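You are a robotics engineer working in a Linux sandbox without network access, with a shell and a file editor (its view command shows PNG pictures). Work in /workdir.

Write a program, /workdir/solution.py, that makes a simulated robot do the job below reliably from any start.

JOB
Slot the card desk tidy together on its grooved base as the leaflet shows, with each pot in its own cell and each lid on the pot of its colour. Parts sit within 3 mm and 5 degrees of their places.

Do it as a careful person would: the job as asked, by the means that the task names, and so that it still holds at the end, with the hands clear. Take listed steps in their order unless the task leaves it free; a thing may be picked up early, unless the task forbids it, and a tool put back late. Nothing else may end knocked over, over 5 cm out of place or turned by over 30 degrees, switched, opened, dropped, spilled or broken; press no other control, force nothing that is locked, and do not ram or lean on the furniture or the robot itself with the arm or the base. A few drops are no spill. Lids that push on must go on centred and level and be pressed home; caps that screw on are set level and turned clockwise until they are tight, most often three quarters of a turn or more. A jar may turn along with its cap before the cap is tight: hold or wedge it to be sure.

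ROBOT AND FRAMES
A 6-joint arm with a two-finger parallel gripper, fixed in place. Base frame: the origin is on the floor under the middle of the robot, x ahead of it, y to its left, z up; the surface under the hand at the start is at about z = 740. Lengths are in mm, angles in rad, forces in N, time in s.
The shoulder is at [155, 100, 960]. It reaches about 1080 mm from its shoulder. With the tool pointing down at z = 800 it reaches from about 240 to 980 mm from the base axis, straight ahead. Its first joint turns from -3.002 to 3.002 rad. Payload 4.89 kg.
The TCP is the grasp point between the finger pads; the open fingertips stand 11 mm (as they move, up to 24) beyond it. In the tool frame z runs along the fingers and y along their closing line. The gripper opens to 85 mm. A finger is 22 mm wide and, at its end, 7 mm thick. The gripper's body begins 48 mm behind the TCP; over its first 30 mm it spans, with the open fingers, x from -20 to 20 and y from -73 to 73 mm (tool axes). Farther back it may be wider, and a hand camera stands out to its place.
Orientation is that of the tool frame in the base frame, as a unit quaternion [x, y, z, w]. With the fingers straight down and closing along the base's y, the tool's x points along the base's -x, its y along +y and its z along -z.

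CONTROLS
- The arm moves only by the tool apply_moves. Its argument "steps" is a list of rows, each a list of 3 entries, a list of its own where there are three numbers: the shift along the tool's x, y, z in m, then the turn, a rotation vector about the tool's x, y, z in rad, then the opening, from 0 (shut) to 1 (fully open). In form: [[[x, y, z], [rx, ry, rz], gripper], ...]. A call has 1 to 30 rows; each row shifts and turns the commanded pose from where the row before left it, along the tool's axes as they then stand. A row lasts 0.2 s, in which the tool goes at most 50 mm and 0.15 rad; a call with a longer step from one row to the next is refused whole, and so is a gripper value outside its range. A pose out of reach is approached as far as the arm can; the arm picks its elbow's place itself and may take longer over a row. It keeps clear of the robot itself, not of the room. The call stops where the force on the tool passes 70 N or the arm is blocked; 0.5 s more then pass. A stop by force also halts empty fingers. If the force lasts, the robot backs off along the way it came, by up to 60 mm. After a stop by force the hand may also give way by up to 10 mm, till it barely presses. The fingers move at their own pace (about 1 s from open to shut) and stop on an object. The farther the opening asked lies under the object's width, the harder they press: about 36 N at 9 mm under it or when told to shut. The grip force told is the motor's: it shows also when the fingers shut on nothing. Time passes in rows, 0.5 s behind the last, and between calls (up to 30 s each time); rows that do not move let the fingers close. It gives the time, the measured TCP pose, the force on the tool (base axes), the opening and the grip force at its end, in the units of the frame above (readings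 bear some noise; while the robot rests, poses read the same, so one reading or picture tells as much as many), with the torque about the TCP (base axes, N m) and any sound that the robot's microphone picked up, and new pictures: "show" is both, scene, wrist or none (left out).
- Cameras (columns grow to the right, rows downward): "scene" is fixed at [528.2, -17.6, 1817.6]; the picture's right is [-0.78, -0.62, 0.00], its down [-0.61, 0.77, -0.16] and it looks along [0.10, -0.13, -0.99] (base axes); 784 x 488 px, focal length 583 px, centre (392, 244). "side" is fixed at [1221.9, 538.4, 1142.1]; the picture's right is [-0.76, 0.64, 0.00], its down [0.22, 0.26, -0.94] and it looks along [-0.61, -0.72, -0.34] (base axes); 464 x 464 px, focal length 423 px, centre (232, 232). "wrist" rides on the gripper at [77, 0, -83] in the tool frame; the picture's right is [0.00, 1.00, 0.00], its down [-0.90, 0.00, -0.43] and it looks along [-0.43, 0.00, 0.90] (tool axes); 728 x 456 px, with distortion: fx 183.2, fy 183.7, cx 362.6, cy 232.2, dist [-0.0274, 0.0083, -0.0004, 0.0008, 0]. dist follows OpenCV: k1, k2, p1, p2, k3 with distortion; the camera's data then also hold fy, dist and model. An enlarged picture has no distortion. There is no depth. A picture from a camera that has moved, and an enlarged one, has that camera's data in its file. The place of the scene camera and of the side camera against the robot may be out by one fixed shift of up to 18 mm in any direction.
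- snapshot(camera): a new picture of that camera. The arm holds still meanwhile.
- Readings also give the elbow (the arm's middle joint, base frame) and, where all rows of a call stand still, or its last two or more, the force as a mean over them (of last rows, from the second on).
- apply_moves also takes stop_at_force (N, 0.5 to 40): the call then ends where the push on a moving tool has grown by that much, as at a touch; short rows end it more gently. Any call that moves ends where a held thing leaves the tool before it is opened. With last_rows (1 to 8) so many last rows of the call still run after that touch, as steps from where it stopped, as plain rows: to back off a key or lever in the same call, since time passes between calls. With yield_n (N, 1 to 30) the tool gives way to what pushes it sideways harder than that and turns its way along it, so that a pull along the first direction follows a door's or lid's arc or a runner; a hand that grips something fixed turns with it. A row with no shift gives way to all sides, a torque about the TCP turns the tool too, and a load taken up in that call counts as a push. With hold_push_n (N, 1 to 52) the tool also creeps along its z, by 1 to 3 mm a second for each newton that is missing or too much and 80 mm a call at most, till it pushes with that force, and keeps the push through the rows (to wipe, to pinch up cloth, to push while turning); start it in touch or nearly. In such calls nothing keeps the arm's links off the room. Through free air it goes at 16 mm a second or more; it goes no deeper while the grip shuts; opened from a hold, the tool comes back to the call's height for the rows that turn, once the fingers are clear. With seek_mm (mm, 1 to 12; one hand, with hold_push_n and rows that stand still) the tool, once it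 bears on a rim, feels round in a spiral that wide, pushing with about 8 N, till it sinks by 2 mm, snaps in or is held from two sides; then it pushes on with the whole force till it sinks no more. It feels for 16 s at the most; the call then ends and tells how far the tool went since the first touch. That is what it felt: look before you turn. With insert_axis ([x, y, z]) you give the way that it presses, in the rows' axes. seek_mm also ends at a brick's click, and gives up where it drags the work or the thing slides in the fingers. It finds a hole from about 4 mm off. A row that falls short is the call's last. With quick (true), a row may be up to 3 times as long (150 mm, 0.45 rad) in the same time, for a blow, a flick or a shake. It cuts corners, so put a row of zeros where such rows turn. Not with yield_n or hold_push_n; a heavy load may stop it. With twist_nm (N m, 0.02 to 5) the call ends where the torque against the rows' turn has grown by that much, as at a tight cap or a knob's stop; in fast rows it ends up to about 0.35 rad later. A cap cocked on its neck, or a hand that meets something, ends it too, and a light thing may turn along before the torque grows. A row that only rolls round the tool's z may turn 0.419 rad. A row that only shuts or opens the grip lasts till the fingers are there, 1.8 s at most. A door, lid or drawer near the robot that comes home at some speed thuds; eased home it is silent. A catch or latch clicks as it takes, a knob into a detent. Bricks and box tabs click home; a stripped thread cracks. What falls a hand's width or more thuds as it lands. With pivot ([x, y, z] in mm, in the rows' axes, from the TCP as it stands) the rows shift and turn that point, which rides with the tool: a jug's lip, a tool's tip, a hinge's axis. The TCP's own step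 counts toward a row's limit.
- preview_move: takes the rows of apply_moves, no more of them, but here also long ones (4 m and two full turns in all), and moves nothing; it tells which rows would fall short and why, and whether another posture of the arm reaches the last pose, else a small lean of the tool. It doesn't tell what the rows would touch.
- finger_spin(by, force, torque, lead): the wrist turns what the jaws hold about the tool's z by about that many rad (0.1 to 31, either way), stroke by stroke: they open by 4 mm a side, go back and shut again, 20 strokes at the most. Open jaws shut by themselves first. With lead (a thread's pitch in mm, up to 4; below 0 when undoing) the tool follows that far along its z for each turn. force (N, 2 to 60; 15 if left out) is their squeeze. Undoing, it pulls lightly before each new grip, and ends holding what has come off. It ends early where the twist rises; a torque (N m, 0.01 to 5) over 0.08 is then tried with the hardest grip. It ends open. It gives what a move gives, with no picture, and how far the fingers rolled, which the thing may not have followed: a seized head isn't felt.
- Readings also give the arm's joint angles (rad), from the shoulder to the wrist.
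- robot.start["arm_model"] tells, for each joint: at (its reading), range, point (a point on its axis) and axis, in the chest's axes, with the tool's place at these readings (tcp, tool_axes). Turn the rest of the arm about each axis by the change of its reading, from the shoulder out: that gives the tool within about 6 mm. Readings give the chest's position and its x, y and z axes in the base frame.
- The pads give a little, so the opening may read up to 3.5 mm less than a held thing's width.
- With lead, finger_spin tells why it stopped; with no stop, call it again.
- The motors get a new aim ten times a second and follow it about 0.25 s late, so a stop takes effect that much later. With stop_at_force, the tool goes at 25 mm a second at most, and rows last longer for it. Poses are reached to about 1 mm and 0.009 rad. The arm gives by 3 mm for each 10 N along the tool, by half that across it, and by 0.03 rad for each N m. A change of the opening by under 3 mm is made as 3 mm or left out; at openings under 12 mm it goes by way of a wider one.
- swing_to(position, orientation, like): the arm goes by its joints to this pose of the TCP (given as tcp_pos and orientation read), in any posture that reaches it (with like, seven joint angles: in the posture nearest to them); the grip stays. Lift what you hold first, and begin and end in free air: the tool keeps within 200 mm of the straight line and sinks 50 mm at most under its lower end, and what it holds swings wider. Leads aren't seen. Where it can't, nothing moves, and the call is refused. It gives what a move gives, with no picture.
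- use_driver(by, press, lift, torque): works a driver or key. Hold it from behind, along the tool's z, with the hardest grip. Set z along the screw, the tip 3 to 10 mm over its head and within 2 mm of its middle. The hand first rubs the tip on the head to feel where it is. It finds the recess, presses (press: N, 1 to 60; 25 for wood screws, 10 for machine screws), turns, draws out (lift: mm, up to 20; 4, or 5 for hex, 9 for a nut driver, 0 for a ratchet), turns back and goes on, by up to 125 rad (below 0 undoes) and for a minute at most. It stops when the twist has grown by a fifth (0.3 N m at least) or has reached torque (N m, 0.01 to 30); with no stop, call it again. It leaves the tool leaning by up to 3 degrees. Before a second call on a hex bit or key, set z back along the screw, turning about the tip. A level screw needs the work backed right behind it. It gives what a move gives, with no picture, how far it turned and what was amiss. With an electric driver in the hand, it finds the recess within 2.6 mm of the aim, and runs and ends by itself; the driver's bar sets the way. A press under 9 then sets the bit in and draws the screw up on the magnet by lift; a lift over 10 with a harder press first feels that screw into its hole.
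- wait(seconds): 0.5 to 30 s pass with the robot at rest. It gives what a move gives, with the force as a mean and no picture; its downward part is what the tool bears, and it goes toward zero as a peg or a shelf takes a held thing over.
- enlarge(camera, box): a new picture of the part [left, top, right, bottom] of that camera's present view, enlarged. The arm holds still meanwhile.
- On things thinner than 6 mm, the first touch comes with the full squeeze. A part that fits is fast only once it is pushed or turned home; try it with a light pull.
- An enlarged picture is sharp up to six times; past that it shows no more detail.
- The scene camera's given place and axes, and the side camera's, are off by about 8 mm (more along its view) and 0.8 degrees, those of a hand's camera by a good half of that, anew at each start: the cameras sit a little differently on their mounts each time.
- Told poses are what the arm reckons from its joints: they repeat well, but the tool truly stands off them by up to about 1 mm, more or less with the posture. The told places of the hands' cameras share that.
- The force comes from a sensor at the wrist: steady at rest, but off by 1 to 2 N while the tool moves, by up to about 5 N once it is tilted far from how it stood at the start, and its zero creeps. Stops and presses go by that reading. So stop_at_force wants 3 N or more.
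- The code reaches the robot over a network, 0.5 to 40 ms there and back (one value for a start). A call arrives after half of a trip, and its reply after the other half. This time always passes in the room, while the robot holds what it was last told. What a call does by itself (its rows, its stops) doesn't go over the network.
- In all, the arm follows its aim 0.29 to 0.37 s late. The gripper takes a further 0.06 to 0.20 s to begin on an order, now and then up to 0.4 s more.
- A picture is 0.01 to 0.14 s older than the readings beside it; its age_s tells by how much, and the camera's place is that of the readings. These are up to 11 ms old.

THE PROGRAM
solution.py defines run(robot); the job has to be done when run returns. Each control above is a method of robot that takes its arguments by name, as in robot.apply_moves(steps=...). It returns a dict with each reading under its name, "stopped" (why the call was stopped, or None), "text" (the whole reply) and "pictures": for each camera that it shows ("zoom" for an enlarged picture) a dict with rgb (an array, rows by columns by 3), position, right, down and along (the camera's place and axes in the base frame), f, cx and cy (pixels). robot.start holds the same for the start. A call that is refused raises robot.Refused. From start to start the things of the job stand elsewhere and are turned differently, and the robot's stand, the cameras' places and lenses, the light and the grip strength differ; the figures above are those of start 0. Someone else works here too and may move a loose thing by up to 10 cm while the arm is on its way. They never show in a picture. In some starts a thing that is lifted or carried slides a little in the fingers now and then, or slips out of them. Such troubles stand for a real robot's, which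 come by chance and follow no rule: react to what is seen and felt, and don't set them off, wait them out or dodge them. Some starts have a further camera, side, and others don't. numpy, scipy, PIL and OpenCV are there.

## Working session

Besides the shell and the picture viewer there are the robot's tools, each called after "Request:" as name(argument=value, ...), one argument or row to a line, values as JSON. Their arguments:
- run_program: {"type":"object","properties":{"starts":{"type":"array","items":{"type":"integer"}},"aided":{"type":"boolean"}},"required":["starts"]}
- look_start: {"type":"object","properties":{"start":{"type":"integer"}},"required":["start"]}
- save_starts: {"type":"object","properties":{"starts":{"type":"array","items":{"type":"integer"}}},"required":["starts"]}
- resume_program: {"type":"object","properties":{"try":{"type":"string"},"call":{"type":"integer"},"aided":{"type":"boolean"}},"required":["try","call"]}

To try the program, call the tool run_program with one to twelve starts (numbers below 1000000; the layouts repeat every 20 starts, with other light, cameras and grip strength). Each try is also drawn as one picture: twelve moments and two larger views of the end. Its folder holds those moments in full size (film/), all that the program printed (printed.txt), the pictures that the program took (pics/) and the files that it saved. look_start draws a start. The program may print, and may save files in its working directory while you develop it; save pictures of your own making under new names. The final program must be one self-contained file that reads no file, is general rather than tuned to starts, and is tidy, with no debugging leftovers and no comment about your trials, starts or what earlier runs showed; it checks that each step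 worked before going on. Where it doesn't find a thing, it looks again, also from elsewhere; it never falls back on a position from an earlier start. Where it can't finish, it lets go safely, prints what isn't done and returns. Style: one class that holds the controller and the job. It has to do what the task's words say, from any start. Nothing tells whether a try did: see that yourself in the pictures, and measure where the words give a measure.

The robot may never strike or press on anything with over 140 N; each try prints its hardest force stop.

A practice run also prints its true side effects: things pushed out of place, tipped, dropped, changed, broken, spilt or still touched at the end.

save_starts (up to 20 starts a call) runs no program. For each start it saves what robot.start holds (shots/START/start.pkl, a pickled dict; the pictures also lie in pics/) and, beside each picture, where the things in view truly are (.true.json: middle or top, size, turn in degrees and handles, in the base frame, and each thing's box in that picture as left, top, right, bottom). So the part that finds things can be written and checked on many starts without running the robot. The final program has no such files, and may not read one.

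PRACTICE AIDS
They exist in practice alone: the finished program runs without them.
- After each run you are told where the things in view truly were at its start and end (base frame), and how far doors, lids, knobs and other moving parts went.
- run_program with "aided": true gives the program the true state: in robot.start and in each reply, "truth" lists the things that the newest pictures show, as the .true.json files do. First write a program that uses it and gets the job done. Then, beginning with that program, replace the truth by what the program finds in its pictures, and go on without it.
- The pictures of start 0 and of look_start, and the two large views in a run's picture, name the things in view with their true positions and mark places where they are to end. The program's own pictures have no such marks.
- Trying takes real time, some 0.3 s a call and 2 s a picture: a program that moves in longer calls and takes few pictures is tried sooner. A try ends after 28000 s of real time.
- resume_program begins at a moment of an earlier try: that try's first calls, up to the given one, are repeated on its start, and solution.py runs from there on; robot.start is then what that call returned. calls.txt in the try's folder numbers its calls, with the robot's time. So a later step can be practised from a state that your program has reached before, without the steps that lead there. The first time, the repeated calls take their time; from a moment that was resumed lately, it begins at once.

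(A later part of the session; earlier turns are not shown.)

```bash
cd /workdir; cat dev/src/c_shapes.py
```

```text
from b_arm import *


# ---------------------------------------------------------------- shapes of the things

def edge_model(edges, boxes, spacing):
    """Points along edges given as (start, end, face normal, face normal, bright side), and solid boxes."""
    rows = []
    for start, end, first, second, bright in edges:
        start, end = np.array(start, float), np.array(end, float)
        margin = min(1 / length(end - start), 1 / 3)
        for t in np.linspace(margin, 1 - margin, max(2, int(length(end - start) / spacing))):
            rows.append([start + t * (end - start), unit(end - start), first, second, bright])
    points, along, first, second, bright = np.array(rows, float).transpose(1, 0, 2)
    return Record(points=points, along=along, first=first, second=second, bright=bright, boxes=boxes)


def joined(pieces):
    """One edge model from pieces given as (pose, edge model)."""
    ways = {name: np.concatenate([getattr(model, name) @ T[:3, :3].T for T, model in pieces])
            for name in ("along", "first", "second", "bright")}
    return Record(points=np.concatenate([apply(T, model.points) for T, model in pieces]),
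                  boxes=[b for T, model in pieces for b in placed(T, model.boxes)], **ways)


def loop(points, face, lit=0):
    """The edges of a level polygon, anticlockwise; lit is 1 where its inside is the brighter side."""
    points = np.array(points, float)
    outs = np.cross(unit(np.roll(points, -1, 0) - points), UP)
    return [(start, end, face, out, -lit * out) for start, end, out in zip(points, np.roll(points, -1, 0), outs)]


def ring(half_x, half_y, z, face=UP, lit=0, y=0.0):
    return loop([(-half_x, y - half_y, z), (half_x, y - half_y, z),
                 (half_x, y + half_y, z), (-half_x, y + half_y, z)], face, lit)


def base_edges():
    """The label, the grooves and the rim. The origin is the middle of the top; the label lies towards -y."""
    grooves = [ring(GROOVE_LENGTH / 2, GROOVE_WIDTH / 2, 0, lit=-1, y=y) for y in (-PITCH, 0, PITCH)]
    rim = ring(92, 72.5, 0)[::2] + ring(99.5, 65, 0)[1::2]
    return ring(30, 4, 0, lit=1, y=-65), sum(grooves, []), rim


def grip(tips, width, cost, deeper=0.0):
    """A way to hold a part, by the pose of the fingertips in its frame. Across a wide span the squeeze is light.

    deeper is how much farther the fingers may go, unless they touch what the part lies on.
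    """
    return Record(pose=backed(tips, fingertip(width)), width=width, gap=width + 12, cost=cost, deeper=deeper,
                  squeeze=width - 2 if width > 20 else 0.0)


def rest(hull, turn, cost, slotted=False):
    """A way to set a part down over the origin. Its cost tells how far that leaves it from a good hold."""
    points = apply(pose(turn=turn), corners(hull))
    middle = (points.min(0) + points.max(0)) / 2
    return Record(pose=pose(-np.array([*middle[:2], points[:, 2].min()]), turn), cost=cost, slotted=slotted)


def shape(kind, model, hull, sides, grips, coloured=None, **facts):
    """What is known of a kind of part. Its origin is the middle of its underside.

    sides is the order of its symmetry. Of the facts, entry is how deep it goes into its place, caught the
    height under which it is sure to be in, press the force that takes it home, and play how far off it may
    be from where it is expected.
    """
    rng = np.random.default_rng(0)
    body = [apply(middle, rng.uniform(-1, 1, (int(np.prod(half) / 25) + 1, 3)) * np.maximum(half - 1.2, 0))
            for middle, half in coloured or model.boxes]
    bounds = middle, half = box(*np.column_stack([corners(model.boxes).min(0), corners(model.boxes).max(0)]))
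    halo = apply(middle, np.array(list(product(np.linspace(-1, 1, 5), repeat=3))) * (half + 7) * (half > CARD))
    turns = [flat(0, 0, 0, 2 * np.pi * k / sides) for k in range(sides)]
    return Record(kind=kind, model=model, hull=corners(hull), body=np.concatenate(body), bounds=bounds, half=half,
                  halo=np.unique(halo[distances(halo, [bounds])[:, 0] > 5], axis=0), turns=turns, **facts,
                  grips=[Record(**{**vars(g), "pose": turn @ g.pose}) for turn in turns for g in grips])


def spanning_grips(points, leans, beyond):
    """Grips across a pot or a lid's plate, the fingertips a little beyond one of the points."""
    return [grip(backed(downward(point, yaw, pitch), -beyond), POT, 6.0)
            for point, yaw, pitch in product(points, (0, np.pi), np.radians(leans))]


def wall_model(half, height, slots, slots_up):
    """A slotted wall that runs along x; the mouths of its slots are chamfered."""
    gap, depth, wide, high = 1.9, 21.0, 2.3, 4.5
    ends = [-half] + [slot + side * gap for slot in slots for side in (-1, 1)] + [half]
    spine, root, waist, mouth = np.abs(height * slots_up - np.array([height, depth, high, 0]))
    outline, boxes = [(-half, spine)], [box(half, CARD / 2, (spine, root))]
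    for left, right in zip(ends[::2], ends[1::2]):
        outline += [(left, root)] * (left != -half)
        outline += [(left, waist), (left + wide, mouth), (right - wide, mouth), (right, waist)]
        outline += [(right, root)] * (right != half)
        boxes.append(box((left, right), CARD / 2, (spine, waist)))
        boxes.append(box((left + wide, right - wide), CARD / 2, (root, mouth)))
    points = np.insert(np.array(outline + [(half, spine)]), 1, 0.0, axis=1)
    across = np.array([0.0, 1.0, 0.0])
    normals = np.cross(unit(np.roll(points, -1, 0) - points), across) * (1 if slots_up else -1)
    edges = []
    for i, (point, following) in enumerate(zip(points, np.roll(points, -1, 0))):
        edges.append((point - across * CARD / 2, point + across * CARD / 2, normals[i - 1], normals[i], 0 * UP))
        for face in (across, -across):
            edges.append((point + face * CARD / 2, following + face * CARD / 2, face, normals[i], 0 * UP))
    return edge_model(edges, boxes, 3.0)


def wall_shape(kind, half, height, slots, slots_up, holds, **facts):
    """A wall is pinched by its faces, best between two slots with the camera towards its nearer end.

    One that lies flat is taken across its height and stood on end in the rack, where it can be pinched.
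    """
    hull, grips = [box(half, CARD / 2, (0, height))], []
    overturned, lying = pose((0, 0, height), (np.pi, 0, 0)), pose((0, 0, height / 2), (-np.pi / 2, 0, 0))
    for (x, dear), yaw, pitch in product(holds + ((half - 8, 5),), (0, np.pi), np.radians(range(-50, 51, 10))):
        for pads, shallow in ((31, 0), (40, 1), (height + 3, 4)):
            tips = backed(downward((x, 0, pads + 5 * abs(np.sin(pitch))), yaw, pitch), -14)
            cost = dear + (yaw > 0 and x > 0) * 2.5 + abs(pitch) * 3.5 + shallow
            grips += [grip(tips, CARD, cost), grip(overturned @ tips, CARD, cost)]
    solid = [x for x in (0, 14, 25, 38, 50, 62, half - 5.5) if x < half - 5 and min(abs(x - s) for s in slots) > 7]
    for x, side, yaw, pitch in product(solid, (-1, 1), (0, np.pi), np.radians((0, -30, 30, -40, 40))):
        tips = downward((side * x, 0, 0.7), yaw, pitch) @ pose((11 * np.sign(pitch), 0, 0))
        grips.append(grip(lying @ tips, height, 8 + abs(x - 45) / 15 + abs(pitch) * 3, deeper=3.5))
    rests = [rest(hull, (0, 0, 0), 0, True)] + [rest(hull, (0, side * np.pi / 2, 0), 4, True) for side in (-1, 1)]
    rests += [rest(hull, (side * np.pi / 2, 0, 0), 25) for side in (-1, 1)]
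    return shape(kind, wall_model(half, height, slots, slots_up), hull, 2, grips, rests=rests, press=12.0,
                 play=np.array([2, 1, 1, 0.04, 0.01, 0.01]), **facts)


def pot_shape(height):
    """An open square pot, pinched by one of its sides."""
    outer, inner = POT / 2, POT / 2 - CARD
    edges = ring(outer, outer, height) + ring(inner, inner, height, lit=-1) + ring(outer, outer, 0, -UP)
    boxes = [box(outer, outer, (0, CARD))]
    for side in (-1, 1):
        boxes.append(box((side * inner, side * outer), outer, (0, height)))
        boxes.append(box(outer, (side * inner, side * outer), (0, height)))
        edges += [((side * outer, other * outer, 0), (side * outer, other * outer, height),
                   (side, 0, 0), (0, other, 0), 0 * UP) for other in (-1, 1)]
    grips = [grip(backed(downward((0, outer - CARD / 2, height), yaw, np.radians(side * lean)), -depth), CARD, lean / 15)
             for lean, depth in ((0, min(height - 45.5, 24.0)), (25, 15.0), (45, 13.0))
             for side in ((-1, 1) if lean else (1,)) for yaw in (0, np.pi)]
    grips += spanning_grips([(0, 0, z) for z in (20, height / 2, height - 20)], range(0, 360, 45), 6)
    hull = [box(outer, outer, (0, height))]
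    rests = [rest(hull, (0, 0, 0), 0), rest(hull, (0, np.pi / 2, 0), 20)]
    return shape("pot", edge_model(edges, boxes, 2.5), hull, 4, grips, rests=rests, entry=42.0, caught=30.0,
                 press=6.0, play=np.array([2, 2, 1.5, 0.03, 0.03, 0.04]))


def turned_edges(profile, sides=16):
    """The facet edges of a round body; profile lists (radius, height) from its foot to its top."""
    profile = np.array(profile, float)
    normals = unit(np.diff(profile, axis=0)[:, ::-1] * (1, -1))
    step = 2 * np.pi / sides

    def spun(pair, k):
        return np.array([pair[0] * np.cos(k * step), pair[0] * np.sin(k * step), pair[1]])

    edges = [(spun(point, k - 0.5), spun(point, k + 0.5), spun(below, k), spun(above, k), 0 * UP)
             for point, below, above in zip(profile[1:], normals, normals[1:]) for k in range(sides)]
    return edges + [(spun(low, k), spun(high, k), spun(normal, k - 0.5), spun(normal, k + 0.5), 0 * UP)
                    for low, high, normal in zip(profile, profile[1:], normals) if normal[0] > 0.9
                    for k in range(sides)]


def lid_shape():
    """A plate with a plug under it, held by its round knob."""
    outer, plug, top, knob, height = POT / 2, 18.75, PLUG + 2.5, 7.85, 26.0
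    edges = ring(outer, outer, top) + ring(outer, outer, PLUG, -UP) + ring(plug, plug, 0.3, -UP)
    edges += turned_edges([(5, 13), (7.1, 13.8), (knob, 15.7), (knob, 23.3), (7.1, 25.2), (5, height), (0, height)])
    card = [box(outer, outer, (PLUG, top)), box(plug, plug, (0, PLUG))]
    model = edge_model(edges, card + [box(5.3, 5.3, (top, height - 0.5))], 2.5)
    grips = [grip(downward((0, 0, top + 3 + 11 * abs(np.sin(pitch))), yaw, pitch), 2 * knob, yaw + 8 * abs(pitch))
             for yaw, pitch in product((0, np.pi / 4), np.radians((0, -25, 25)))]
    grips += spanning_grips([(0, 0, PLUG + 1)], range(70, 291, 10), 4)
    rests = [rest(model.boxes, (0, np.radians(lean), 0), cost) for lean, cost in ((0, 0), (25, 2), (45, 5), (132, 20))]
    return shape("lid", model, card, 4, grips, coloured=card[:1], rests=rests, entry=PLUG, caught=3.5, press=8.0,
                 play=np.array([2, 2, 2, 0.05, 0.05, 0.04]))


BASE = edge_model(sum(base_edges(), []), [box(100, 73, (TABLE_Z - BASE_Z, 0))], 3.0)
BASE_PATTERN = edge_model(base_edges()[0] * 3 + base_edges()[1], [], 20.0)

# The rack's origin is the middle of its board's top. The short walls stand in the four lanes towards -y.
LANES = [(lane - 3) * RACK_PITCH for lane in range(7)]
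RAILS = [y + side * 4.5 for y in LANES for side in (-1, 1)]
RACK = edge_model([edge for y in RAILS for edge in ring(RAIL_REACH, 2.5, RAIL_HEIGHT, y=y)],
                  [box(99, 119.5, (TABLE_Z - BOARD_Z, 0))]
                  + [box(RAIL_REACH, (y - 2.5, y + 2.5), (0, RAIL_HEIGHT)) for y in RAILS], 3.0)
RACK_PATTERN = edge_model(ring(99, 119, 0, lit=1) + [e for y in LANES[:4] for e in ring(63, 2, 42, lit=1, y=y)],
                          [], 20.0)

# The leaflet's origin is the middle of its lower edge; it leans back towards +y.
SHEET = pose(turn=(np.radians(60), 0, 0))
LEAFLET_BOXES = placed(SHEET, [box(210, (0, 297), 2)]) + [box(210, (60, 200), (0, 100))]

LONG_WALL = wall_shape("long wall", 88.0, 52.0, (-75, -25, 25, 75), True, ((50, 0), (0, 3)), entry=GROOVE_DEPTH)
SHORT_WALL = wall_shape("short wall", 63.0, 42.0, (-50, 0, 50), False, ((25, 0),), entry=42.0, caught=12.0)
LOW_POT, LID = pot_shape(58.0), lid_shape()
RACKED = [SHORT_WALL] * 4 + [LONG_WALL] * 3


def centre(part):
    return apply(part.pose, part.form.bounds[0][:3, 3])


def leaflet_steps():
    """The places to fill, in the leaflet's order: (name, shape, colour, pose on the base)."""
    back, front = PITCH / 2, -PITCH / 2
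    steps = [(f"{name} long wall", LONG_WALL, "grey", flat(0, y, -GROOVE_DEPTH))
             for name, y in (("back", PITCH), ("middle", 0), ("front", -PITCH))]
    steps += [(f"short wall {k + 1}", SHORT_WALL, "grey", flat((k - 1.5) * PITCH, 0, 0, np.pi / 2)) for k in range(4)]
    pots = {"blue": (LOW_POT, PITCH, back), "orange": (pot_shape(78.0), 0, back),
            "teal": (pot_shape(92.0), -PITCH, back), "green": (LOW_POT, PITCH, front),
            "yellow": (LOW_POT, 0, front), "red": (LOW_POT, -PITCH, front)}
    steps += [(f"{colour} pot", form, colour, flat(x, y, 0)) for colour, (form, x, y) in pots.items()]
    steps += [(f"{colour} lid", LID, colour, flat(*pots[colour][1:], 2 * LOW_POT.half[2] - PLUG))
              for colour in ("green", "yellow", "red", "blue")]
    return steps
```

```bash
cd /workdir; cat dev/src/d_pictures.py
```

```text
from c_shapes import *


# ---------------------------------------------------------------- pictures

def make_view(picture, mount=np.eye(4), gains=1.0, screens=()):
    """A picture without distortion. mount corrects its camera's pose; screens are boxes in front of it."""
    axes = np.column_stack([picture["right"], picture["down"], picture["along"]])
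    told = pose(picture["position"], Rotation.from_matrix(axes).as_matrix())
    image = cv2.GaussianBlur(picture["rgb"].astype(np.float32), (0, 0), 0.8)
    return Record(image=image, told=told, pose=told @ mount, gains=gains, f=picture["f"],
                  centre=np.array([picture["cx"], picture["cy"]]) - 0.5, screens=list(screens))


def project(view, points):
    local = apply(inverse(view.pose), points)
    return view.f * local[..., :2] / np.maximum(local[..., 2:], 1.0) + view.centre


def cast(view, pixels, z):
    """Where the rays through pixels come down to the height z."""
    rays = np.insert((pixels - view.centre) / view.f, 2, 1.0, axis=-1) @ view.pose[:3, :3].T
    return view.pose[:3, 3] + rays * ((z - view.pose[2, 3]) / np.minimum(rays[..., 2], -0.05))[..., None]


def shown(view, points, others=()):
    """Indices of the points that lie in the picture with nothing in front of them."""
    pixels = project(view, points)
    chosen = np.flatnonzero(((pixels > 3) & (pixels < np.array(view.image.shape[1::-1]) - 4)).all(-1))
    return chosen[~hidden(view.pose[:3, 3], points[chosen], view.screens + list(others))]


def sample(image, pixels):
    grid = pixels.reshape(len(pixels), -1, 2).astype(np.float32)
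    values = cv2.remap(image, grid, None, cv2.INTER_LINEAR, borderMode=cv2.BORDER_REPLICATE)
    return values.reshape(pixels.shape[:-1] + image.shape[2:])


def white_balance(view, base):
    """Channel gains that give the base's wood its own colour."""
    spots = apply(base, list(product(range(-80, 81, 4), (-35, -15, 15, 35), [0])))
    gains = BASE_TINT / np.median(sample(view.image, project(view, spots[shown(view, spots)])), axis=0)
    return gains / gains.mean()


def hsv(view):
    return cv2.split(cv2.cvtColor(np.float32(view.image * view.gains), cv2.COLOR_RGB2HSV))


def colour_mask(view, colour):
    low, high, least, most = COLOURS[colour]
    hue, saturation, value = hsv(view)
    return np.uint8(((hue - low) % 360 <= high - low) & (saturation >= least) & (saturation <= most) & (value > 12))


def coverage(view, form, colour, T, others=()):
    """The share of a part's visible body that has its colour in the picture; None if it is hidden."""
    body = apply(T, form.body)
    knob = placed(T, form.model.boxes[-1:]) if form is LID else []
    body = body[shown(view, body, list(others) + knob)]
    return sample(colour_mask(view, colour), project(view, body)).mean() if len(body) >= 8 else None


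# ---------------------------------------------------------------- coarse searches

COMPASS = np.array([np.cos(np.arange(24) * np.pi / 12), np.sin(np.arange(24) * np.pi / 12)])


def top_view(view, image, frame, half, step):
    """The image as seen from straight above the plane z = 0 of frame, about its origin."""
    T = inverse(view.pose) @ frame
    lens = np.array([[view.f, 0, view.centre[0]], [0, view.f, view.centre[1]], [0, 0, 1]])
    cells = np.array([[step, 0, -half * step], [0, step, -half * step], [0, 0, 1]])
    return cv2.warpPerspective(image, lens @ T[:3, [0, 1, 3]] @ cells, (2 * half + 1,) * 2,
                               flags=cv2.INTER_LINEAR | cv2.WARP_INVERSE_MAP, borderValue=np.nan)


def scan(view, pattern, middle, radius, yaws, step=2.0):
    """The level pose within radius of middle at which most of the pattern's edges show, and their share."""
    blur = max(0.1, 0.5 * step * view.f / length(view.pose[:3, 3] - middle))
    shade = cv2.GaussianBlur(np.log(view.image.mean(2) + 12), (0, 0), blur)
    cells, ways = np.round(pattern.points[:, :2] / step).astype(int), np.abs(pattern.bright).argmax(1)
    rim, size = np.abs(cells).max() + 2, int(radius / step)
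    best = Record(support=-1.0)
    for yaw in yaws:
        total = np.zeros((2 * size + 1,) * 2, np.int16)
        for z in np.unique(pattern.points[:, 2]):
            plan = top_view(view, shade, flat(*middle[:2], middle[2] + z, yaw), size + rim, step)
            for way, smear in enumerate(((1, 5), (5, 1))):
                slope = np.nan_to_num(cv2.Sobel(plan, -1, 1 - way, way, ksize=1))
                slope = np.clip(cv2.blur(slope, smear) * 160, -32, 32).astype(np.int16)
                for i in np.flatnonzero((pattern.points[:, 2] == z) & (ways == way)):
                    u, v = cells[i] + rim
                    window = slope[v:v + 2 * size + 1, u:u + 2 * size + 1]
                    (np.add if pattern.bright[i, way] > 0 else np.subtract)(total, window, out=total)
        _, score, _, (u, v) = cv2.minMaxLoc(total)
        if score / 32 / len(cells) > best.support:
            best = Record(pose=flat(*middle, yaw) @ flat((u - size) * step, (v - size) * step, 0),
                          support=score / 32 / len(cells))
    return best


def find_rack(view, near):
    """The rack, found by its board and its white walls and turned so that all its walls are grey."""
    found = scan(view, RACK_PATTERN, np.array([*near[:2], BOARD_Z]), 450, np.radians(np.arange(0, 360, 2)))
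    walls = np.concatenate([form.body + (0, y, 0) for form, y in zip(RACKED, LANES)])
    options = [found.pose @ flat(0, k * RACK_PITCH, 0, yaw) for k in range(-3, 4) for yaw in (0, np.pi)]
    saturation = hsv(view)[1]
    found.pose = min(options, key=lambda T: sample(saturation, project(view, apply(T, walls))).mean())
    return found


def find_leaflet(view, near):
    """The pose at which the leaning sheet covers print, has a white margin and ends against the table."""
    hue, saturation, value = hsv(view)
    white = (saturation < 0.16) & (value > 0.6 * np.percentile(value[saturation < 0.16], 95))
    wood = (saturation > 0.2) & (np.abs(hue - 28) < 18)
    paper = np.pad(cv2.GaussianBlur(np.float32(white) - wood, (0, 0), 1.2), 1)
    dense = cv2.blur(np.float32(white), (21, 21))
    ink = np.pad(np.clip(np.minimum(dense, 1 - dense) * 6, 0, 1), 1)
    across, up = np.linspace(-1, 1, 9), np.linspace(0, 1, 6)
    rim = np.array([*product(across, (0, 1)), *product((-1, 1), up[1:-1])])
    panels = [(x, y, 0) for x in (-150, -50, 50, 150) for y in (70, 190)]

    def read(image, places, points):
        x, y, z = apply(SHEET, points).T
        cos, sin = np.cos(places[:, 2:]), np.sin(places[:, 2:])
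        world = [places[:, :1] + cos * x - sin * y, places[:, 1:2] + sin * x + cos * y, TABLE_Z + z + 0 * cos]
        return sample(image, project(view, np.stack(world, axis=-1)) + 1)

    def merits(places, inset):
        inner, outer = (read(paper, places, np.insert(rim * (210 - d, 297 - 2 * d) + (0, d), 2, 0, axis=1))
                        for d in (inset, -inset))
        return (np.minimum(inner - outer, 2 * inner).mean(1) + read(ink, places, panels).mean(1)) / 3

    place, score = np.array([*near[:2], 0.0]), 0.0
    for steps, stride, inset in (((18, 18, 20), (25, 25, 0.155), 18), ((7, 7, 5), (6, 6, 0.035), 8),
                                 ((5, 5, 4), (2.5, 2.5, 0.012), 5)):
        places = place + np.array(list(product(*(range(-n, n + 1) for n in steps)))) * stride
        merit = np.concatenate([merits(chunk, inset) for chunk in np.array_split(places, 4)])
        place, score = places[merit.argmax()], merit.max()
    return Record(pose=flat(*place[:2], TABLE_Z, place[2]), support=score)


def blobs(view, mask, least, most):
    """The outlines of the mask's patches that are between least and most mm2 large on the table."""
    mask = cv2.morphologyEx(mask, cv2.MORPH_OPEN, np.ones((3, 3), np.uint8))
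    outlines = [c[:, 0].astype(float) for c in cv2.findContours(mask, cv2.RETR_EXTERNAL, cv2.CHAIN_APPROX_NONE)[0]]
    depths = [apply(inverse(view.pose), cast(view, c.mean(0), BASE_Z + 10))[2] for c in outlines]
    return [c for c, depth in zip(outlines, depths)
            if least < cv2.contourArea(np.float32(c)) * (depth / view.f) ** 2 < most]


def attitudes(form):
    """Rotations in which a pot or a lid may rest, and how unusual each is."""
    leans = [(0, 1, 0.0), (15, 8, 0.15), (90, 4, 0.3), (180, 1, 0.4)]
    leans += [(27, 8, 0.2), (130, 4, 0.4)] if form is LID else [(75, 4, 0.5), (105, 4, 0.5)]
    found = [(flat(0, 0, 0, np.radians(yaw + 360 * k / ways)) @ pose(turn=(np.radians(lean), 0, 0))
              @ flat(0, 0, 0, -2 * np.pi * k / ways), unusual)
             for lean, ways, unusual in leans for k in range(ways) for yaw in range(0, 90, 9)]
    return np.array([T for T, _ in found]), np.array([unusual for _, unusual in found])


def match_outline(view, form, outline, levels=(744.0,)):
    """Poses of a pot or lid whose silhouette is like the outline, the best first, and their misfits in mm."""
    wanted = (outline @ COMPASS).max(0) + 0.5
    turns, unusual = attitudes(form)
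    poses, unusual = np.tile(turns, (len(levels), 1, 1)), np.tile(unusual, len(levels))
    floor = np.repeat(levels, len(turns))
    spokes = (form.hull - form.hull.mean(0)) @ poses[:, :3, :3].transpose(0, 2, 1)
    height = floor - (corners(form.model.boxes) - form.hull.mean(0)).dot(poses[:, 2, :3].T).min(0)
    pixels = np.tile(outline.mean(0), (len(poses), 1))
    for _ in range(4):
        middles = cast(view, pixels, height)
        scale = apply(inverse(view.pose), middles)[:, 2:] / view.f
        misfit = np.clip((wanted - (project(view, middles[:, None] + spokes) @ COMPASS).max(1)) * scale, -6, 6)
        pixels += 2 * (misfit / scale) @ COMPASS.T / COMPASS.shape[1]
    poses[:, :3, 3] = middles - poses[:, :3, :3] @ form.hull.mean(0)
    cost = np.abs(misfit).mean(1) + unusual + (floor - min(levels)) / 100
    return poses[np.argsort(cost)], np.sort(cost)


# ---------------------------------------------------------------- fitting edge models

def visible_edges(view, model, T, others=(), most=700):
    """Indices of the model's edge points that the view shows."""
    sight = unit(apply(inverse(T), view.pose[:3, 3]) - model.points)
    first, second = (sight * model.first).sum(1), (sight * model.second).sum(1)
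    sharp = (model.first * model.second).sum(1) < 0.5
    facing = np.where(sharp, np.maximum(first, second) > 0.01, first * second < 0)
    chosen = np.flatnonzero(facing & (np.abs((sight * model.along).sum(1)) < 0.97))
    chosen = chosen[shown(view, apply(T, model.points[chosen]), placed(T, model.boxes) + list(others))]
    return chosen[::len(chosen) // most + 1]


def edge_profiles(view, model, T, chosen, reach):
    """Edge points in the picture, their normals, and how sharply the colour changes within reach along them."""
    points = model.points[chosen]
    pixels = project(view, apply(T, points))
    along = unit(project(view, apply(T, points + model.along[chosen])) - pixels)
    normal = along[:, ::-1] * (1, -1)
    bright = ((project(view, apply(T, points + model.bright[chosen])) - pixels) * normal).sum(1).round(6)
    grid = (pixels[:, None, None] + np.arange(-reach - 1, reach + 2)[:, None, None] * normal[:, None, None]
            + np.array([-2, 0, 2])[:, None] * along[:, None, None])
    colours = sample(view.image, grid).mean(2)
    change = (colours[:, 2:] - colours[:, :-2]) / 2
    strength = length(change) / np.sqrt(colours[:, 1:-1].mean(-1) + 25) * (change.sum(-1) * bright[:, None] >= 0)
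    return Record(view=view, points=points, pixels=pixels, normal=normal, strength=strength)


def match_edges(view, model, T, chosen, reach):
    """For each edge point the best edge in the picture within reach pixels."""
    seen = edge_profiles(view, model, T, chosen, reach + 1)
    before, here, after = seen.strength[:, :-2], seen.strength[:, 1:-1], seen.strength[:, 2:]
    steps = np.arange(-reach, reach + 1)
    merit = np.sqrt(np.minimum(here, 2.0)) * np.exp(-(steps / reach) ** 2)
    merit *= (here >= before) & (here > after) & (here > 0.25)
    rows, best = np.arange(len(chosen)), merit.argmax(1)
    before, here, after = before[rows, best], here[rows, best], after[rows, best]
    offset = steps[best] + 0.5 * (after - before) / np.maximum(2 * here - before - after, 1e-6)
    found = merit[rows, best] > 0
    return Record(view=view, found=found, points=seen.points[found], normal=seen.normal[found],
                  pixels=(seen.pixels + offset[:, None] * seen.normal)[found])


def misses(matches, T):
    """Distances in pixels between matched edges and the model's at pose T."""
    return np.concatenate([((project(m.view, apply(T, m.points)) - m.pixels) * m.normal).sum(1) for m in matches])


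def slopes(residuals, x):
    r = residuals(x)
    return r, np.column_stack([(residuals(x + 1e-3 * e) - r) / 1e-3 for e in np.eye(len(x))])


def solve(residuals, x, scales):
    """Robust least squares from x on, for parameters that are expected to be zero within one."""
    for scale in scales:
        r, J = slopes(residuals, x)
        weight = 0.5 / (1 + (r / scale) ** 2) ** 2
        x = x - np.linalg.solve(J.T @ (J * weight[:, None]) + np.eye(len(x)), J.T @ (r * weight) + x)
    return x


def importance(J):
    """Weights for edge points, so that the few that fix a direction count as much as the many that fix another."""
    leverage = ((J @ np.linalg.inv(J.T @ J + 20 * np.eye(J.shape[1]))) * J).sum(1)
    weight = np.clip(leverage / max(leverage.mean(), 1e-9), 0.6, 8)
    return np.float32(weight / weight.sum())


def climb(seen, J, x):
    """Searches widely round x (in units of its spread) for where the edge points gather most contrast."""
    rng, weight = np.random.default_rng(0), importance(J)
    strength = np.concatenate([s.strength for s in seen])
    reach = strength.shape[1] // 2
    peak = (strength >= np.roll(strength, 1, 1)) & (strength > np.roll(strength, -1, 1))
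    reward = np.float32(np.sqrt(np.clip(strength - 0.15, 0, 1.5)) * peak)
    reward[:, [0, -1]] = 0
    power, ways = np.linalg.eigh(J.T @ (J * weight[:, None]))
    pace = np.sqrt(np.maximum(power, 1e-9))
    strides = (np.linspace(-3, 3, 100)[:, None, None] * ways.T).reshape(-1, 6)
    best, width = np.zeros((1, 6)), np.clip(pace.max(), 2.0, 24.0)
    while width > 0.6:
        spread = np.minimum(width / pace, 1.0 if len(best) == 1 else 0.5)
        tries = np.concatenate([best, best[0] + strides, best[rng.integers(len(best), size=1200)]
                                + (rng.normal(size=(1200, 6)) * spread) @ ways.T])
        blur = max(width / 2.5, 0.9)
        soft = cv2.GaussianBlur(reward, (2 * int(3 * blur) + 1, 1), blur) * blur * 2.5
        cells = np.clip(np.float32(tries) @ np.float32(J.T) + reach + 0.5, 0, 2 * reach).astype(np.int32)
        merit = soft[np.arange(len(J)), cells] @ weight - 0.004 * ((tries + x) ** 2).sum(1)
        best, width = tries[np.argsort(-merit)[:20]], width / 1.7
    return x + best[0]


def fit(views, model, guess, sigma, others=(), climbs=1):
    """The pose, within about sigma of guess, at which the model's edges lie on the pictures'.

    support is the share of its visible edges that the pictures bear out, and asked their number.
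    """
    def at(z):
        return nudged(guess, z * np.asarray(sigma))

    x = np.zeros(6)
    for stage in range(climbs + 1):
        sights = [(view, visible_edges(view, model, at(x), others)) for view in views]
        sights = [(view, chosen) for view, chosen in sights if len(chosen)]
        if sum(len(chosen) for _, chosen in sights) < 8:
            return Record(pose=guess, support=0.0, asked=0, matches=[])
        seen = [edge_profiles(view, model, at(x), chosen, 64 if stage < climbs else 1) for view, chosen in sights]
        J = slopes(lambda z: misses(seen, at(z)), x)[1]
        if stage < climbs:
            x = climb(seen, J, x)
    for reach in (3, 2):
        matches = [match_edges(view, model, at(x), chosen, reach) for view, chosen in sights]
        x = solve(lambda z: misses(matches, at(z)), x, (reach, reach / 2))
    weight = importance(J)[np.concatenate([m.found for m in matches])]
    return Record(pose=at(x), support=weight @ (np.abs(misses(matches, at(x))) < 1.3), asked=len(J), matches=matches)


def outline_misfit(view, form, T, outline):
    """How far, in mm, a part's silhouette lies from the outline on average."""
    hull = apply(T, form.hull)
    misfit = (outline @ COMPASS).max(0) + 0.5 - (project(view, hull) @ COMPASS).max(0)
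    return np.abs(misfit).mean() * abs(apply(inverse(view.pose), hull.mean(0))[2]) / view.f


def recognise(view, form, colour, outline, others):
    """The pose of a pot or lid that best explains a coloured patch, and how well it does."""
    poses, costs = match_outline(view, form, outline)
    best, tried = Record(pose=poses[0], merit=0.0), []
    for guess in poses[costs < min(costs[0] + 1.0, 4.5)]:
        if len(tried) < 4 and all(guess[:3, 2] @ other[:3, 2] < 0.98 for other in tried):
            tried.append(guess)
            found = fit([view], form.model, guess, (3, 3, 4, 0.08, 0.08, 0.08), others, 2)
            found.merit = found.support * (coverage(view, form, colour, found.pose, others) or 0.0)
            found.merit -= min(outline_misfit(view, form, found.pose, outline), 4) / 20
            found.merit += (found.support - 0.6) * found.asked / 300
            best = max(best, found, key=lambda option: option.merit)
    return best


def refit(views, model, guess, firm, loose, others=()):
    """Fits within firm of guess, unless a fit within loose is clearly better borne out."""
    near, far = fit(views, model, guess, firm, others), fit(views, model, guess, loose, others, 2)
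    return far if far.support > near.support + 0.12 else near


# ---------------------------------------------------------------- finding a fallen part

CELL = 4.0
TUMBLES = np.array([flat(0, 0, 0, yaw) @ pose(turn=(0, pitch, 0)) @ pose(turn=(roll, 0, 0))
                    for yaw in np.radians(range(0, 180, 5)) for pitch in np.radians((0, -7, 7, -15, 15, -26, 26, 90))
                    for roll in np.radians(range(0, 360, 15))])


def unexplained(view, colour, known):
    """The colour's mask without the known boxes and the view's screens."""
    mask = colour_mask(view, colour)
    for solid in known + view.screens:
        points = corners([(solid[0], solid[1] + 1.5)])
        if apply(inverse(view.pose), points)[:, 2].min() > 5:
            cv2.fillConvexPoly(mask, cv2.convexHull(np.int32(project(view, points))), 0)
    return cv2.morphologyEx(mask, cv2.MORPH_OPEN, np.ones((3, 3), np.uint8))


def evidence(views, colour, points, twins, others):
    """For each point, from -1 to 1, how well the views agree that something new of the colour is there."""
    votes = []
    for view in views:
        reach = np.ones((int(CELL * view.f / length(view.pose[:3, 3] - points.mean(0)) / 2) * 2 + 1,) * 2, np.uint8)
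        rating = 1.2 * colour_mask(view, colour) + 0.8 * unexplained(view, colour, twins) - 1
        votes.append(sample(cv2.dilate(np.float32(rating), reach), project(view, points).reshape(500, -1, 2)).ravel())
    likely, total = np.flatnonzero(np.max(votes, axis=0) > 0.5), np.full(len(points), -1.0)
    total[likely] = 0
    for view, vote in zip(views, votes):
        seen = likely[shown(view, points[likely], twins + others)]
        total[seen] += vote[seen] / len(views)
    return total


def hunt(views, form, colour, middle, twins, others):
    """The pose, in any attitude, of a part near middle that the views show; twins are known things of its colour."""
    size = (100, 100, 50)
    origin = np.array([*(middle[:2] - CELL * 50), TABLE_Z + 2 - 6 * CELL])
    points = origin + CELL * np.indices(size).reshape(3, -1).T
    volume = np.float32(evidence(views, colour, points, twins, others))
    volume[points[:, 2] < TABLE_Z - 2] = -1
    hub = form.hull.mean(0)
    inner, outer = form.body[::len(form.body) // 60] - hub, form.halo - hub
    crowd = cv2.blur(np.maximum(volume, 0).reshape(size), (5, 5)).ravel()
    spots = np.argsort(-volume - crowd)[:2500:5]
    strides, scores = np.array([size[1] * size[2], size[2], 1]), []
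    for T in TUMBLES:
        inside, outside = (volume.take(spots[:, None] + np.int32(np.round(apply(T, body) / CELL)) @ strides, mode="clip")
                           for body in (inner, outer))
        scores.append(inside.mean(1) - 0.5 * np.maximum(outside + 0.3, 0).mean(1))
    scores, tried = np.array(scores), []
    best = Record(merit=0.0)
    for k in np.argsort(-scores.max(1))[:400]:
        guess = shifted(TUMBLES[k], points[spots[scores[k].argmax()]]) @ pose(-hub)
        if len(tried) < 14 and all(min(length(apply(guess @ turn, form.hull) - apply(other, form.hull)).max()
                                       for turn in form.turns) > 14 for other in tried):
            tried.append(guess)
            found = fit(views, form.model, guess, (3, 3, 3, 0.12, 0.06, 0.06), twins + others, 2)
            cells = np.int32(np.round((apply(found.pose, inner + hub) - origin) / CELL)) @ strides
            found.merit = found.support * (0.7 + 0.3 * volume.take(cells, mode="clip").mean())
            best = max(best, found, key=lambda option: option.merit)
    return best
```

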